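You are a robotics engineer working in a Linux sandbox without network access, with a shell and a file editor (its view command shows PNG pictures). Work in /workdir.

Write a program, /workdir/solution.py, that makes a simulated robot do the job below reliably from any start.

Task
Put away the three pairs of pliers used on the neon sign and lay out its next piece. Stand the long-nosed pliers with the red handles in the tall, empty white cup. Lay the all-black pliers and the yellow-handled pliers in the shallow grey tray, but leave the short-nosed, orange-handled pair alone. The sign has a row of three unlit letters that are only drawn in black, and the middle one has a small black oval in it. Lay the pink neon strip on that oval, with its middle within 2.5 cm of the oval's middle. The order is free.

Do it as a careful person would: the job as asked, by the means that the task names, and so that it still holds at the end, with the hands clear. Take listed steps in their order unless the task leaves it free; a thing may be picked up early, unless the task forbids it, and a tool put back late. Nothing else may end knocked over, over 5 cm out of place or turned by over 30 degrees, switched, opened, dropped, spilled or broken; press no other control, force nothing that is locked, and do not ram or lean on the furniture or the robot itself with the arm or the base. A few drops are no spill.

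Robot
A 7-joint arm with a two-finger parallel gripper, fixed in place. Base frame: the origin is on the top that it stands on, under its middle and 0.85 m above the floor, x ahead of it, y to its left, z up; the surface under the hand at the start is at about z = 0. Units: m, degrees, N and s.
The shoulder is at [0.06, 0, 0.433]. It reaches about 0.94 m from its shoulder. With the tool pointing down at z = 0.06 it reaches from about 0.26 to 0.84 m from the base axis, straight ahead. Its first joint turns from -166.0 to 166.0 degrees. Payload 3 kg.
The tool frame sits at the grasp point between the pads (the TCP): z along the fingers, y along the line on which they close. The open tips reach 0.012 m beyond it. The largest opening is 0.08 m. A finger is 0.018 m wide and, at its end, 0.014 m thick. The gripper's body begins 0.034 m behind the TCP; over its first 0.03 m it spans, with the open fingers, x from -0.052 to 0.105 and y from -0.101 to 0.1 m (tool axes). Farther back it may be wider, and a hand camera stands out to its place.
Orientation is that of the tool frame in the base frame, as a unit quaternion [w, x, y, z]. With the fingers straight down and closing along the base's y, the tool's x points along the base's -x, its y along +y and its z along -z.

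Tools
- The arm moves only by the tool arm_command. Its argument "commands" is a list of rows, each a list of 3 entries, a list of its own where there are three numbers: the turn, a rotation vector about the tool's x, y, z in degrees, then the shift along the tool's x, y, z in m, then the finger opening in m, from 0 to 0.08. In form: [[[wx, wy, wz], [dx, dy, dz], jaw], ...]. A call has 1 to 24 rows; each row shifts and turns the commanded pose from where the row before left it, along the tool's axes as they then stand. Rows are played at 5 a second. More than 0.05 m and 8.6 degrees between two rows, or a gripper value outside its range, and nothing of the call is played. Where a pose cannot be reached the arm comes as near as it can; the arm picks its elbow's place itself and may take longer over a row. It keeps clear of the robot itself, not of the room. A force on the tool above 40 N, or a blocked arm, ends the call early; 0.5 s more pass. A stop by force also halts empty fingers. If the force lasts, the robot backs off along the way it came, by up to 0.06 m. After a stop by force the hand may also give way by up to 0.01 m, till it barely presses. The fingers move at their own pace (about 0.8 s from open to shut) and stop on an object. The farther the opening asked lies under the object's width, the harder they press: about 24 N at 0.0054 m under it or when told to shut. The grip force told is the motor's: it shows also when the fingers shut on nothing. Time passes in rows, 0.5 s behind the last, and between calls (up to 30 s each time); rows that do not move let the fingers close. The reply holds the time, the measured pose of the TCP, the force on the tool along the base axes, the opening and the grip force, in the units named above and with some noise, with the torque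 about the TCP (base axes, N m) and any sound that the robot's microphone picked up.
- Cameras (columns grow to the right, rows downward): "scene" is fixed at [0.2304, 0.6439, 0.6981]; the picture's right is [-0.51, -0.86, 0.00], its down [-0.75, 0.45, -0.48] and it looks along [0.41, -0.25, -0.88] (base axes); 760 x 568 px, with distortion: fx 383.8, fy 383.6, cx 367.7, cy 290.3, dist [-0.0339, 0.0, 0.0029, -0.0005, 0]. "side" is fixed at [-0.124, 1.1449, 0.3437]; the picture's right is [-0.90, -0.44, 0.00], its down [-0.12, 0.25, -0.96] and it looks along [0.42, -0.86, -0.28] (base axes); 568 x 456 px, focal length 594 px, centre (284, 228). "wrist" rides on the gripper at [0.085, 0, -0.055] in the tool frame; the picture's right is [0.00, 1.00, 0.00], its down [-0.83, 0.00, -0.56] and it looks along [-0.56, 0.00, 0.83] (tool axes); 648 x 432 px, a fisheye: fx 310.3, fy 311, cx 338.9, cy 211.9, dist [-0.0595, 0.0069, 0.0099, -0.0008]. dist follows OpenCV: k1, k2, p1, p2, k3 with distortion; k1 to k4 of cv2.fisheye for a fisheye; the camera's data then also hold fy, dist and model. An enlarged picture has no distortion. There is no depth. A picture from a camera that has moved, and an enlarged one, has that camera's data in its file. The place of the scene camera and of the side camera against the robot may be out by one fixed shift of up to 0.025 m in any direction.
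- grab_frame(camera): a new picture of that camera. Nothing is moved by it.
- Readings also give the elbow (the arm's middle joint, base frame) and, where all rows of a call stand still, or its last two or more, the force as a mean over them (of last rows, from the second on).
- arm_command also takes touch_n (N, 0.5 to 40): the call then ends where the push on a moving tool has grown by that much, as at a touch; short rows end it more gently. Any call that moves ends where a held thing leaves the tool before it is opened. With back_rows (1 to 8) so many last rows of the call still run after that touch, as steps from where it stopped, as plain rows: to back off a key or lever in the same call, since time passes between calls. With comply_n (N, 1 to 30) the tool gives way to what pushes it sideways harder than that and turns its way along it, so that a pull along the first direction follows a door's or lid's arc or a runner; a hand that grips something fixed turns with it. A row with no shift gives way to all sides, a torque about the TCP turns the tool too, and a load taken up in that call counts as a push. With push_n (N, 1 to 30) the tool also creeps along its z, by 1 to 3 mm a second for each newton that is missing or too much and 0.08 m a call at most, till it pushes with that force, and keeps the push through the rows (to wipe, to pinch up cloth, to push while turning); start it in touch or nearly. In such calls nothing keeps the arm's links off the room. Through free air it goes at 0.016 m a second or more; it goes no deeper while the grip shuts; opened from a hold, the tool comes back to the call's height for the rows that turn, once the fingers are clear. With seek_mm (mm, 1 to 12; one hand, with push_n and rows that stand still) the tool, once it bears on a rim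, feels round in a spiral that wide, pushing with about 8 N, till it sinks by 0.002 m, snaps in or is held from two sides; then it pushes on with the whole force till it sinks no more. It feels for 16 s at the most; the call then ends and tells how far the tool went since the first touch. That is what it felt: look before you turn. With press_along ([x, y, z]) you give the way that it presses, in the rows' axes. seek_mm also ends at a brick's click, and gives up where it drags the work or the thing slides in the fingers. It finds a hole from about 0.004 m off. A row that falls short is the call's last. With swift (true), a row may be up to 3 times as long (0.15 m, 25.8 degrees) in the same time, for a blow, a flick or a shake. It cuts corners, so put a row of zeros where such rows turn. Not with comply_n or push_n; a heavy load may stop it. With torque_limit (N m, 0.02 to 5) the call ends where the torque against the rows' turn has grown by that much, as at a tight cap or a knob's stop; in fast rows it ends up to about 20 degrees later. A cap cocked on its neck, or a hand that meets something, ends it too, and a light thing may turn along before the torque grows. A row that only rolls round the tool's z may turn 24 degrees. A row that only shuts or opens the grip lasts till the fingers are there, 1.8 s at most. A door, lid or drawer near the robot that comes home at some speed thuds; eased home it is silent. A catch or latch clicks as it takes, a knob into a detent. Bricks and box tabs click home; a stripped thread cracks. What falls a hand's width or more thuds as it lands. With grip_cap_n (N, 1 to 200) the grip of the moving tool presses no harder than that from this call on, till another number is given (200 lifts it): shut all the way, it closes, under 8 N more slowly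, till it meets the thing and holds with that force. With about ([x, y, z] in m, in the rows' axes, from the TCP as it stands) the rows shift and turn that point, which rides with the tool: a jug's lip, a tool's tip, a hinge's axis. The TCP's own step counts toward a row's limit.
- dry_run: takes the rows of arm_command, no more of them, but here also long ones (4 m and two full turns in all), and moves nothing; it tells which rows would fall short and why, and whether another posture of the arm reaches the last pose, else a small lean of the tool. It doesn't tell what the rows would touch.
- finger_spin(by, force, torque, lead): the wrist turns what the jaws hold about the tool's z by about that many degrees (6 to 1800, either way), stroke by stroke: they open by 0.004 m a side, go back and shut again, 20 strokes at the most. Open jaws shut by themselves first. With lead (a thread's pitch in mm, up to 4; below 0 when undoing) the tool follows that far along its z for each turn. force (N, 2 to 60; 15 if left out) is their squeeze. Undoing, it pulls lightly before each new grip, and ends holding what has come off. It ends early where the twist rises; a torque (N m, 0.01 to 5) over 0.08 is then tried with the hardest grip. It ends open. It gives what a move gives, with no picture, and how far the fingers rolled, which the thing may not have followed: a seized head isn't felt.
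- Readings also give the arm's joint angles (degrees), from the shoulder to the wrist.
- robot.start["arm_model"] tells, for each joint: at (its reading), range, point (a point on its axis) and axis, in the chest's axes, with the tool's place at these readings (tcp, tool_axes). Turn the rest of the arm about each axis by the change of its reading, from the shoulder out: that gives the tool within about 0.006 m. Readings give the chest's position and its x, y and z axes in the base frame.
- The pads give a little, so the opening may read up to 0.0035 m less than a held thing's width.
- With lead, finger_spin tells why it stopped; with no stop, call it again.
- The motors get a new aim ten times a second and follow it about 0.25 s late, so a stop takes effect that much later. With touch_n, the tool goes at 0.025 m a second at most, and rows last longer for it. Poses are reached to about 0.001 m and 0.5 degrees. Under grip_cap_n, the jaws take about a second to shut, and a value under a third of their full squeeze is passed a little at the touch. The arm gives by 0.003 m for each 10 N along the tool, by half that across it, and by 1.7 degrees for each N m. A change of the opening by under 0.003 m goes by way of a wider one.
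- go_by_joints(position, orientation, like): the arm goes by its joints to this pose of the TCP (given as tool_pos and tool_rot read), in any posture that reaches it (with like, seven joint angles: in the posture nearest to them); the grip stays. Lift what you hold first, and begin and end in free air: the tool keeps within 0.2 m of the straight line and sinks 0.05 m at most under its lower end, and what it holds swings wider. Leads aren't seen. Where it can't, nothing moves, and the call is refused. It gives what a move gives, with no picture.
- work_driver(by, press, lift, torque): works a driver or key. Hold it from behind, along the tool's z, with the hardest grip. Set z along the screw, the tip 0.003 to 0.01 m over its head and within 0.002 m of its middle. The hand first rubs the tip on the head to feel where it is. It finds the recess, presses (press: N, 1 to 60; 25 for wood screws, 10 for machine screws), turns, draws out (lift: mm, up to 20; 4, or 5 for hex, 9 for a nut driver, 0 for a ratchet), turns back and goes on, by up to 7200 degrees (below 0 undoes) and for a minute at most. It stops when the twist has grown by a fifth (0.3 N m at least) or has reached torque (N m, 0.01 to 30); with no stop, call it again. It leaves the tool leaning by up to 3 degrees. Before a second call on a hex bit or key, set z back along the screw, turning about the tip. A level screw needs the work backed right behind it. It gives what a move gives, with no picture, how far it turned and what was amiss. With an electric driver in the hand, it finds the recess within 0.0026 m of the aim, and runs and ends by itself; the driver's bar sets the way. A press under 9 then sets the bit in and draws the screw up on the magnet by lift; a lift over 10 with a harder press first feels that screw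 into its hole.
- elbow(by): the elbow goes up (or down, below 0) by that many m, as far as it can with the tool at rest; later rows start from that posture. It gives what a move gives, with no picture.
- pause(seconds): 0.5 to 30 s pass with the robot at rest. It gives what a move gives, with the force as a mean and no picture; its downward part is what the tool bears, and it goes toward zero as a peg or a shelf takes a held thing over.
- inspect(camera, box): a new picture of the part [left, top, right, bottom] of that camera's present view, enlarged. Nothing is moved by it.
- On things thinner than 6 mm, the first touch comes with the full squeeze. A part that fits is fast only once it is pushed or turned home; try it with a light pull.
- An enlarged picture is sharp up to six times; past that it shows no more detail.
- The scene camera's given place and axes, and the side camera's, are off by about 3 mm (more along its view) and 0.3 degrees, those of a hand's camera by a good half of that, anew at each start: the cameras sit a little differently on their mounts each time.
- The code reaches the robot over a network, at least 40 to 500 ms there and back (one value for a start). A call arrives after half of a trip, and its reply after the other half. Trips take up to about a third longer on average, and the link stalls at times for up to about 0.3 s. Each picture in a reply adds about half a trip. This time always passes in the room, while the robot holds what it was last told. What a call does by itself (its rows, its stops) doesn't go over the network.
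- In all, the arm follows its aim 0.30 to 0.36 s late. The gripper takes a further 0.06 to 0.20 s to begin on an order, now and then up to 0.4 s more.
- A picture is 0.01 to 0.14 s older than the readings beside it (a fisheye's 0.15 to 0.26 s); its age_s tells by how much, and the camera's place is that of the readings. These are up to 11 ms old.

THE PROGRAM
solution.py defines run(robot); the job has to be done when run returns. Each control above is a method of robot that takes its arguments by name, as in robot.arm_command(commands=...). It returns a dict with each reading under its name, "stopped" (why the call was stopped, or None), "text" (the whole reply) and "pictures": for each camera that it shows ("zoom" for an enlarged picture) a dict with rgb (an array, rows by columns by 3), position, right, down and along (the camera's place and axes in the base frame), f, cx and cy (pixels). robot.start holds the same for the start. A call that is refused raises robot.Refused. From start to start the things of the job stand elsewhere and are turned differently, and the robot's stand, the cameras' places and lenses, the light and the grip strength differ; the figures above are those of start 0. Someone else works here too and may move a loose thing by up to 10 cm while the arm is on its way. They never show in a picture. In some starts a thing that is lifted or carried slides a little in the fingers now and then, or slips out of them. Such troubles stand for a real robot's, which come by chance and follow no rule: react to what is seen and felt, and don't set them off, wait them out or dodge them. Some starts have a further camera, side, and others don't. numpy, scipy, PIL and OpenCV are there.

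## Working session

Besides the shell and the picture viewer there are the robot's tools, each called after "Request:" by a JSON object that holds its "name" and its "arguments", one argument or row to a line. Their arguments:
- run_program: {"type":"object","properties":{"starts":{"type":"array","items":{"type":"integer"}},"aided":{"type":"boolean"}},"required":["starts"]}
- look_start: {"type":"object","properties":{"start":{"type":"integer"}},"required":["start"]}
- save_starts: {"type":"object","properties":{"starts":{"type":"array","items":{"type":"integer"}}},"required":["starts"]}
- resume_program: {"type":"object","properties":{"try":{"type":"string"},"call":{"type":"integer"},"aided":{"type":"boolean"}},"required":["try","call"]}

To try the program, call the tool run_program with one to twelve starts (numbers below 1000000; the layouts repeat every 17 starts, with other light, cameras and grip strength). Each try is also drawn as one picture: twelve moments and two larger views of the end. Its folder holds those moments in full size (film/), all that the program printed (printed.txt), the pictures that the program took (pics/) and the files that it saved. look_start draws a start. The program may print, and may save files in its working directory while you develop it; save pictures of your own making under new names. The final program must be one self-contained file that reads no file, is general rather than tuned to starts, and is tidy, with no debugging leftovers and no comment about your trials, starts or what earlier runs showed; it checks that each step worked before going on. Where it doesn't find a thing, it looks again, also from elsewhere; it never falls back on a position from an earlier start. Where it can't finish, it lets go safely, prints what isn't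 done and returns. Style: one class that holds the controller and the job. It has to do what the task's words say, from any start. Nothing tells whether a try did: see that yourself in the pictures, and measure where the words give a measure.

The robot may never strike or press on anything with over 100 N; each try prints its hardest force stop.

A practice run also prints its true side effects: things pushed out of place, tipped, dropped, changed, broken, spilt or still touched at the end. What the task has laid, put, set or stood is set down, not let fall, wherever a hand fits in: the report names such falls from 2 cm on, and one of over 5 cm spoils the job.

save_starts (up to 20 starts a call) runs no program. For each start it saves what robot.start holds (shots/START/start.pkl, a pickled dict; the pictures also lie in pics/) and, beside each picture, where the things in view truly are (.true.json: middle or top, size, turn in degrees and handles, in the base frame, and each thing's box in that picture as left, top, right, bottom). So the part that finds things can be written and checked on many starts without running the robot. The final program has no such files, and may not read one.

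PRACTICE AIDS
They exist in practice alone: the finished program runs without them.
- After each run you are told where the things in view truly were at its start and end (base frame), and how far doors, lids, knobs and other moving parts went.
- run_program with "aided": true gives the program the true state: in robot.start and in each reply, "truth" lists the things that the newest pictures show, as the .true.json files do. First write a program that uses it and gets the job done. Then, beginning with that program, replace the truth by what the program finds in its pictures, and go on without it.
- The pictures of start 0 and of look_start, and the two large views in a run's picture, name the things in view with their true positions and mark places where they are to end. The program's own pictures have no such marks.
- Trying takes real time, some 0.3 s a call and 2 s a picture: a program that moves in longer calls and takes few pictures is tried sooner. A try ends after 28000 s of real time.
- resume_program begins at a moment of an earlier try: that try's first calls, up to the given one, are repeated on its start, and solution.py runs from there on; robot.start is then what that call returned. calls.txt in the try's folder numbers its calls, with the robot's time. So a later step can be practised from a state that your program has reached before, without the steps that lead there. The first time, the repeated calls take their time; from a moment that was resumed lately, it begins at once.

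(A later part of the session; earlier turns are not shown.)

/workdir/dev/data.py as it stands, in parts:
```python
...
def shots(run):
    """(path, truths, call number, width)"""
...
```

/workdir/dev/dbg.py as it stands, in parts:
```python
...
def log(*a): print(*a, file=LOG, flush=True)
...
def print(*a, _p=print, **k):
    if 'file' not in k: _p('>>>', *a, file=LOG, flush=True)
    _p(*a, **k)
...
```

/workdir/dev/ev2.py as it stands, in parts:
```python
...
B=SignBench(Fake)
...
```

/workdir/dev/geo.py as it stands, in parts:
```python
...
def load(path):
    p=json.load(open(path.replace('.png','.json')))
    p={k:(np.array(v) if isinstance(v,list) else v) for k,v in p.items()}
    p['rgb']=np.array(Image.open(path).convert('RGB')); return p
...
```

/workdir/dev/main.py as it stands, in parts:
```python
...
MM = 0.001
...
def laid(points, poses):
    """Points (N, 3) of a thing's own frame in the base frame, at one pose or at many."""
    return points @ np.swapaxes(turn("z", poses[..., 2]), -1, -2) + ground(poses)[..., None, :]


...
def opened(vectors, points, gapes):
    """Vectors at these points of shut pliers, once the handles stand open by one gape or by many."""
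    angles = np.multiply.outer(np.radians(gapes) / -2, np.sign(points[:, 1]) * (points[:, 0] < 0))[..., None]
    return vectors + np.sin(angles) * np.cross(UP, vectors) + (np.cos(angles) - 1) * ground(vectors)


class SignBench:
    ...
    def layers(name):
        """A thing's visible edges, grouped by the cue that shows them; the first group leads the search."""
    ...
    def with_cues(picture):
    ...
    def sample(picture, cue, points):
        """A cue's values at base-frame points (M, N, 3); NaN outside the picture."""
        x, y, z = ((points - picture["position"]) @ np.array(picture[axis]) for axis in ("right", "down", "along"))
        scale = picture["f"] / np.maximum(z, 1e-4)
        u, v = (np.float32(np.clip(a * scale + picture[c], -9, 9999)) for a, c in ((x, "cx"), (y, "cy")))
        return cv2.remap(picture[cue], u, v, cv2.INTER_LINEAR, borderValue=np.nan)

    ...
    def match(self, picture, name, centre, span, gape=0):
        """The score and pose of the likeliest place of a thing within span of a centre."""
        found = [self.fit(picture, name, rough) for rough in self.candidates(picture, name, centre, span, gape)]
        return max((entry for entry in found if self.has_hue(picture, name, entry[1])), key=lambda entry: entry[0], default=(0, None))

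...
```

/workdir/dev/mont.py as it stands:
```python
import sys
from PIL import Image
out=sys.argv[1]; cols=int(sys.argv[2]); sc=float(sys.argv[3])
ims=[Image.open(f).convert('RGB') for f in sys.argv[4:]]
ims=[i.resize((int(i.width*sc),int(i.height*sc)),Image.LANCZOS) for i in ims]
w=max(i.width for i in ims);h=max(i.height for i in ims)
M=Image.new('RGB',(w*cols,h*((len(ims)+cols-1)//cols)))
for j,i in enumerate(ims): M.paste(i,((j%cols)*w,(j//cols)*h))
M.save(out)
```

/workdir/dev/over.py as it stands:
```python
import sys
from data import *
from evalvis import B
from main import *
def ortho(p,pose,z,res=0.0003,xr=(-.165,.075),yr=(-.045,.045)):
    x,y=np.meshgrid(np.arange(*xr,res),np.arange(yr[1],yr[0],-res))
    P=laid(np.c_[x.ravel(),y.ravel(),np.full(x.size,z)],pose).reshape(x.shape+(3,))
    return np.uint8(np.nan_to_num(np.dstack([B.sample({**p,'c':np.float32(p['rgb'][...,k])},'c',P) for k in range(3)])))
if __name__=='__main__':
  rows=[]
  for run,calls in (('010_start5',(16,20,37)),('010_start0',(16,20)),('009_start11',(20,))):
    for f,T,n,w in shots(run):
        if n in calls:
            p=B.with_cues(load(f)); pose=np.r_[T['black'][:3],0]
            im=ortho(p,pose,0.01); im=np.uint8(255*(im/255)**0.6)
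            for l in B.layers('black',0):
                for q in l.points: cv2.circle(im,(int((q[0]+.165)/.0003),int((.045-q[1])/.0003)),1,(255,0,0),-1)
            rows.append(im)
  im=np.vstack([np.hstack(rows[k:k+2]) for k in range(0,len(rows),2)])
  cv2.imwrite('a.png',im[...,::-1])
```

```bash
cd /workdir && sh dev/story.sh 011_start3 14 400 | grep -v "^#.*see tray\|UNMOVED" | head -120 | cut -c1-100
```

```text
#17 see black:0.87@0.525,0.107,88,g0 yellow:0.8@0.560,0.003,110,g0 red:0.95@0.454,0.035,258,g0
GRASP black [-0.058,0.0,0.0,0.0568,0.017]
#21 see black:0.79@0.523,0.104,88,g0
#24 touch [0.5218,0.0536,0.0162]
FAKE DROP at row 3 of 20
>>> black pliers into the tray: it slipped out of the fingers
    T black [0.523,0.135,0.009,103.0,0.0]
    T red [0.452,0.055,0.009,-103.0,0.0]
#34 see black:0.86@0.503,0.197,103,g0 yellow:0.73@0.561,0.004,110,g0 red:0.96@0.456,0.035,259,g0 pin
GRASP black [-0.034,0.0,0.0,0.0482,0.017]
#38 see black:0.73@0.502,0.194,103,g0
#41 touch [0.5099,0.1617,0.0162]
FAKE DROP at row 12 of 17
>>> black pliers into the tray: it slipped out of the fingers
    T black [0.459,0.553,0.01,-169.0,16.0]
#51 see black:0.96@0.400,0.538,191,g0 pink:0.56@0.398,0.381,90,g0
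GRASP black [-0.05,0.0,0.0,0.0537,0.017]
#55 see black:0.8@0.401,0.534,192,g0
#58 touch [0.4914,0.5533,0.0343]
>>> black pliers into the tray: the fingers did not get round it
#67 see black:0.95@0.401,0.536,192,g0 pink:0.92@0.398,0.381,89,g0
GRASP black [-0.034,0.0,0.0,0.0419,0.017]
#70 see black:0.82@0.400,0.534,192,g0
#73 touch [0.4489,0.5439,0.0276]
>>> black pliers into the tray: the fingers did not get round it
#82 see black:0.95@0.400,0.536,192,g0 pink:0.91@0.398,0.381,90,g0
GRASP black [-0.034,180.0,0.0,0.0419,0.017]
#85 see black:0.54@0.397,0.527,164,g23
>>> black pliers into the tray: it is no longer where it was
#90 see black:0.95@0.401,0.536,192,g0 pink:0.92@0.398,0.382,89,g0
GRASP black [-0.034,180.0,0.0,0.0419,0.017]
#93 see black:0.51@0.412,0.541,180,g22
>>> black pliers into the tray: it is no longer where it was
#98 see yellow:0.77@0.559,-0.000,113,g0 red:0.95@0.457,0.034,259,g1
GRASP yellow [-0.035,0.0,0.0,0.0613,0.017]
#102 see yellow:0.68@0.560,0.000,110,g1
#105 touch [0.5702,-0.0263,0.0165]
FAKE DROP at row 11 of 22
>>> yellow pliers into the tray: it slipped out of the fingers
    T yellow [0.51,0.345,0.009,164.0,0.0]
#115 see yellow:0.8@0.477,0.353,161,g0 black:0.7@0.506,0.591,11,g10 pink:0.93@0.398,0.382,90,g0
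GRASP yellow [-0.035,0.0,0.0,0.0615,0.017]
#119 see yellow:0.71@0.477,0.350,161,g0
#122 touch [0.5101,0.3396,0.0163]
FAKE DROP at row 7 of 12
>>> yellow pliers into the tray: it slipped out of the fingers
    T yellow [0.457,0.545,0.017,-167.0,19.0]
    T black [0.458,0.557,0.009,-164.0,16.0]
#132 see yellow:0.78@0.429,0.534,192,g2 black:0.79@0.400,0.536,196,g-0
GRASP yellow [-0.035,0.0,0.0,0.0567,0.017]
#136 see yellow:0.63@0.417,0.532,190,g3
#139 touch [0.4592,0.5386,0.0271]
>>> yellow pliers into the tray: the fingers did not get round it
#148 see yellow:0.72@0.428,0.535,193,g0 black:0.85@0.401,0.536,195,g3 pink:0.92@0.398,0.382,89,g0
GRASP yellow [-0.035,0.0,0.0,0.0653,0.017]
#152 see yellow:0.62@0.416,0.531,190,g4
#155 touch [0.451,0.5366,0.0273]
>>> yellow pliers into the tray: the fingers did not get round it
#164 see yellow:0.71@0.428,0.534,193,g0 black:0.84@0.400,0.535,195,g3 pink:0.92@0.398,0.381,89,g0
GRASP yellow [-0.052,180.0,0.0,0.0588,0.017]
#168 see yellow:0.66@0.431,0.537,189,g1
#171 touch [0.4587,0.542,0.0273]
>>> yellow pliers into the tray: the fingers did not get round it
    T black [0.452,0.578,0.007,-159.0,4.0]
    T tray [0.41,0.714,0.003,94.0,0.0]
    T yellow [0.445,0.583,0.016,-175.0,8.0]
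#181 see yellow:0.73@0.412,0.577,182,g8 black:0.65@0.481,0.610,15,g9 pink:0.93@0.398,0.381,89,g0
GRASP yellow [-0.035,0.0,0.0,0.0636,0.017]
#184 see yellow:0.65@0.405,0.575,179,g6
#187 touch [0.4568,0.5752,0.0339]
>>> yellow pliers into the tray: the fingers did not get round it
    T yellow [0.445,0.58,0.016,-175.0,8.0]
#197 see red:0.95@0.457,0.034,259,g0
GRASP red [-0.087,180.0,25.0,0.0581,0.017]
#201 see red:0.95@0.455,0.035,259,g1
#204 touch [0.4719,0.1205,0.0192]
FAKE DROP at row 13 of 24
>>> red pliers into the cup: it slipped out of the fingers
    T red [0.264,0.425,0.005,-94.0,0.0]
#214 see red:0.94@0.270,0.406,268,g0 black:0.65@0.384,0.551,190,g8 yellow:0.71@0.415,0.578,179,g5 pi
GRASP red [-0.087,180.0,25.0,0.0575,0.017]
#218 see red:0.94@0.269,0.405,268,g0
#221 touch [0.2725,0.4912,0.015]
#224 arm t=480.1 [0.2727, 0.4906, 0.0455] w 0.0 stopped in row 4: the held thing left the tool F[0.1
>>> red pliers into the cup: it slipped out of the fingers
    T red [0.262,0.426,0.005,-96.0,0.0]
#229 see red:0.95@0.268,0.407,266,g0 black:0.71@0.394,0.551,192,g13 yellow:0.58@0.414,0.575,181,g8 p
GRASP red [-0.087,180.0,25.0,0.0575,0.017]
#232 see red:0.95@0.267,0.406,266,g1
#235 touch [0.273,0.4927,0.0151]
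FAKE DROP at row 11 of 13
>>> red pliers into the cup: it slipped out of the fingers
    T red [0.165,0.618,0.005,-85.0,0.0]
#244 see red:0.95@0.174,0.600,277,g0 black:0.75@0.490,0.622,13,g0 yellow:0.64@0.415,0.572,182,g1
>>> red pliers into the cup: no grasp is within reach
#248 see red:0.95@0.174,0.599,276,g1 yellow:0.71@0.417,0.573,181,g5
>>> red pliers into the cup: no grasp is within reach
#252 see red:0.95@0.174,0.599,276,g1 yellow:0.73@0.417,0.574,182,g6
>>> red pliers into the cup: no grasp is within reach
#256 see pink:0.92@0.398,0.383,89,g0 yellow:0.61@0.415,0.576,183,g10
GRASP pink [0.0,0.0,0.0,0.024,0.017]
#259 see pink:0.95@0.397,0.384,90,g0
#262 touch [0.396,0.3847,0.0164]
FAKE DROP at row 12 of 14
>>> pink strip onto the oval: it slipped out of the fingers
    T pink [0.488,0.229,0.01,33.0,0.0]
#272 see pink:0.92@0.491,0.232,33,g0
GRASP pink [0.0,0.0,0.0,0.024,0.017]
#275 see pink:0.95@0.492,0.233,33,g0
#278 touch [0.4926,0.2339,0.0163]
GAUGE pink [0.88,0.91] [0.0,0.0,0.0,0.0196,0.0173] [0.0018,0.0,0.0,0.0,0.0]
#285 see letter:0.76@0.496,0.224,89,g0
#287 touch [0.4969,0.2245,0.0172]
    T pink [0.49,0.223,0.01,32.0,0.0]
#296 see letter:0.88@0.497,0.223,89,g0 pink:0.91@0.494,0.226,32,g0
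DONE? pink True
#299 see letter:0.87@0.497,0.223,89,g0 pink:0.91@0.494,0.226,32,g0
DONE? pink True
DONE? black False
#302 see yellow:0.72@0.412,0.578,178,g4
```

```bash
cd /workdir && sh dev/story.sh 011_start1 215 400 | grep -E "red" | head -24 | cut -c1-110; echo; sh dev/story.sh 011_start2 140 400 | grep -E "red" | head -24 | cut -c1-110; grep -c . runs/011_start*/log.txt
```

```text
#267 see red:0.95@0.446,0.054,265,g0 black:0.67@0.387,-0.154,39,g0
GRASP red [-0.087,180.0,25.0,0.0578,0.017]
#271 see red:0.96@0.448,0.053,265,g1
>>> red pliers into the cup: it slipped out of the fingers
    T red [0.313,0.427,0.007,-107.0,8.0]
#284 see red:0.95@0.314,0.403,255,g0 pink:0.91@0.397,0.377,90,g0
GRASP red [-0.087,180.0,25.0,0.0575,0.017]
#288 see red:0.95@0.314,0.402,255,g1
>>> red pliers into the cup: it slipped out of the fingers
    T red [0.247,0.58,0.005,-70.0,180.0]
#300 see red:0.67@0.384,0.462,73,g20 pink:0.72@0.397,0.381,91,g0
GRASP red [-0.087,0.0,0.0,0.08,0.017]
#304 see red:0.49@0.400,0.469,204,g0
>>> red pliers into the cup: it is no longer where it was
#309 see red:0.47@0.253,0.547,289,g5
#312 see red:0.4@0.256,0.549,292,g6
#318 see red:0.55@0.887,0.286,288,g0
#321 see red:0.62@0.915,0.352,102,g0
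#327 see red:0.52@0.949,0.181,62,g10
#330 see red:0.51@0.921,0.134,53,g2
#333 see red:0.57@0.812,0.488,130,g0
#336 see red:0.51@0.812,0.453,123,g0
#345 see red:0.61@0.248,0.543,287,g4
#348 see red:0.59@0.939,0.141,271,g0

    T red [0.456,0.054,0.009,-100.0,0.0]
#142 see yellow:0.73@0.564,0.001,110,g0 red:0.96@0.458,0.030,262,g0
#149 see yellow:0.76@0.564,0.000,110,g0 red:0.96@0.458,0.030,262,g0
#156 see yellow:0.77@0.564,0.001,110,g0 red:0.95@0.458,0.030,262,g1
#163 see yellow:0.75@0.561,-0.001,112,g0 red:0.96@0.458,0.030,262,g0
#170 see yellow:0.77@0.561,-0.001,112,g0 red:0.96@0.458,0.030,262,g0
#177 see yellow:0.75@0.561,-0.001,113,g0 red:0.96@0.458,0.031,262,g0
#184 see red:0.95@0.459,0.029,262,g0 yellow:0.77@0.561,-0.001,111,g0
GRASP red [-0.087,180.0,25.0,0.0575,0.017]
#188 see red:0.96@0.462,0.031,262,g1
>>> red pliers into the cup: it slipped out of the fingers
    T red [0.294,0.409,0.007,-98.0,1.0]
#201 see red:0.95@0.300,0.386,264,g0 pink:0.92@0.400,0.376,90,g0
GRASP red [-0.087,180.0,25.0,0.0575,0.017]
#205 see red:0.94@0.300,0.386,264,g1
>>> red pliers into the cup: it slipped out of the fingers
    T red [0.298,0.413,0.007,-98.0,1.0]
#217 see red:0.95@0.303,0.389,264,g0 pink:0.92@0.399,0.377,90,g0
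GRASP red [-0.087,180.0,25.0,0.0575,0.017]
#220 see red:0.95@0.304,0.390,264,g1
>>> red pliers into the cup: it slipped out of the fingers
    T red [0.279,0.54,0.005,-94.0,180.0]
#236 see red:0.47@0.271,0.507,264,g5
#239 see red:0.27@0.271,0.862,333,g31
runs/011_start1/log.txt:1428
runs/011_start2/log.txt:1802
runs/011_start3/log.txt:1174
```

```bash
cd /workdir/dev && cat > pic.py <<'EOF'
import sys,subprocess
from data import *
fs=[]
for a in sys.argv[3:]:
    run,c=a.split(':'); fs.append([s[0] for s in shots(run) if s[2]==int(c)][0])
subprocess.run(['python3','/workdir/dev/mont.py','/workdir/dev/a.png',sys.argv[1],sys.argv[2]]+fs)
EOF
python3 pic.py 3 0.75 011_start1:300 011_start1:309 011_start2:236 011_start1:81 011_start1:90 011_start3:55
```

```text
(no output)
```

View /workdir/dev/a.png

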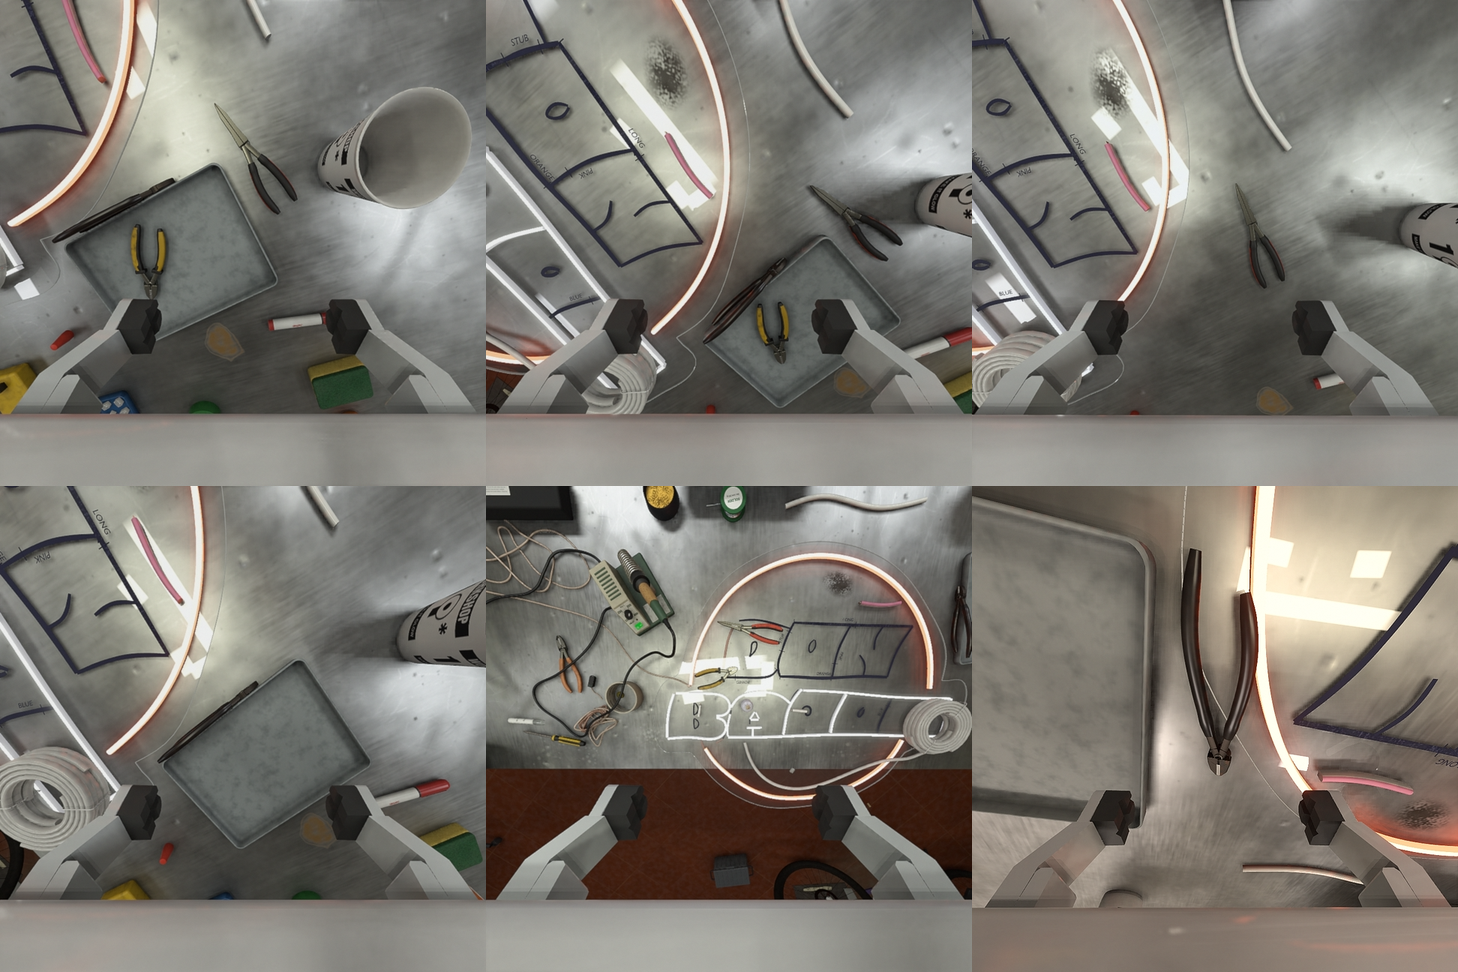

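```bash
cd /workdir/dev && cat > t1.py <<'EOF'
from ev2 import *
from over import ortho
def get(run,c):
    f,T,n,w=[s for s in shots(run) if s[2]==c][0]; return B.with_cues(load(f)),T
rows=[]
for run,c,pose in (('011_start2',236,[0.271,0.507,264]),('011_start1',309,[0.253,0.547,289]),('011_start1',267,[0.446,0.054,265]),('011_start1',271,[0.448,0.053,265])):
    p,T=get(run,c); im=ortho(p,np.r_[pose,0.],0.008); im=np.uint8(255*(im/255)**0.6)
    for x in range(-160,71,10):
        for y in range(-40,41,10): cv2.circle(im,(int((x*MM+.165)/.0003),int((.045-y*MM)/.0003)),2 if x==0 or y==0 else 1,(0,0,255),-1)
    rows.append(im)
cv2.imwrite('a.png',np.vstack([np.hstack(rows[k:k+2]) for k in range(0,len(rows),2)])[...,::-1])
def stat(p,pose):
    logs=np.log(cv2.GaussianBlur(np.float32(p['rgb']),(0,0),.7)+8);col=logs[...,0]-logs[...,1]+1j*(logs[...,1]-logs[...,2]);g=col[np.abs(col)<=np.percentile(np.abs(col),60)];col-=np.median(g.real)+1j*np.median(g.imag)
    l=B.layers('black')[0];ins=laid(opened(l.points+0.003*l.normals,l.points,pose[3]),pose)[None]
    v=B.sample({**p,'c':np.float32(np.abs(col))},'c',ins); d=B.sample(p,'dark',ins)
    out=laid(opened(l.points-0.003*l.normals,l.points,pose[3]),pose)[None]
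    return np.round(np.nanpercentile(v,[50,75,85,95]),2),np.round(np.nanpercentile(d-np.nanmedian(B.sample(p,'dark',out)),[10,25,50]),2)
for run,c,ctr in (('011_start1',105,(.454,.024)),('011_start1',90,(.492,-.432)),('011_start1',173,(.49,-.433)),('011_start1',170,(.383,-.159)),('011_start1',149,(.452,.054)),('011_start1',64,(.38,.576)),('011_start1',68,(.38,.576)),('011_start3',51,(.4,.538)),('011_start3',55,(.4,.538)),('011_start2',50,(.392,.547)),('011_start2',16,(.522,.104)),('011_start2',3,(.522,.104)),('010_start5',53,(.644,-.082))):
    p,T=get(run,c);q,pose=B.match(p,'black',ctr,0.015);print(run,c,round(q,2),*stat(p,pose))
EOF
OMP_NUM_THREADS=1 python3 t1.py
```

```text
011_start1 105 0.45 [0.07 0.18 0.27 0.3 ] [0.03 0.2  0.45]
011_start1 90 0.81 [0.12 0.3  0.44 0.5 ] [0.07 0.19 0.39]
011_start1 173 0.66 [0.09 0.2  0.31 0.4 ] [0.08 0.15 0.22]
011_start1 170 0.72 [0.18 0.23 0.26 0.27] [-0.02  0.15  0.32]
011_start1 149 0.66 [0.08 0.18 0.31 0.91] [-0.02  0.14  0.49]
011_start1 64 0.82 [0.08 0.13 0.14 0.16] [0.24 0.52 0.69]
011_start1 68 0.76 [0.06 0.1  0.12 0.14] [0.26 0.69 0.84]
011_start3 51 0.96 [0.18 0.23 0.35 0.56] [0.41 0.7  0.81]
011_start3 55 0.8 [0.1  0.14 0.22 0.32] [0.45 0.54 0.7 ]
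011_start2 50 0.98 [0.15 0.23 0.26 0.48] [0.61 0.72 0.92]
011_start2 16 0.88 [0.05 0.11 0.13 0.15] [0.72 0.83 0.92]
011_start2 3 0.82 [0.05 0.07 0.09 0.11] [0.41 0.48 0.56]
010_start5 53 0.85 [0.06 0.11 0.17 0.2 ] [0.36 0.43 0.59]
```

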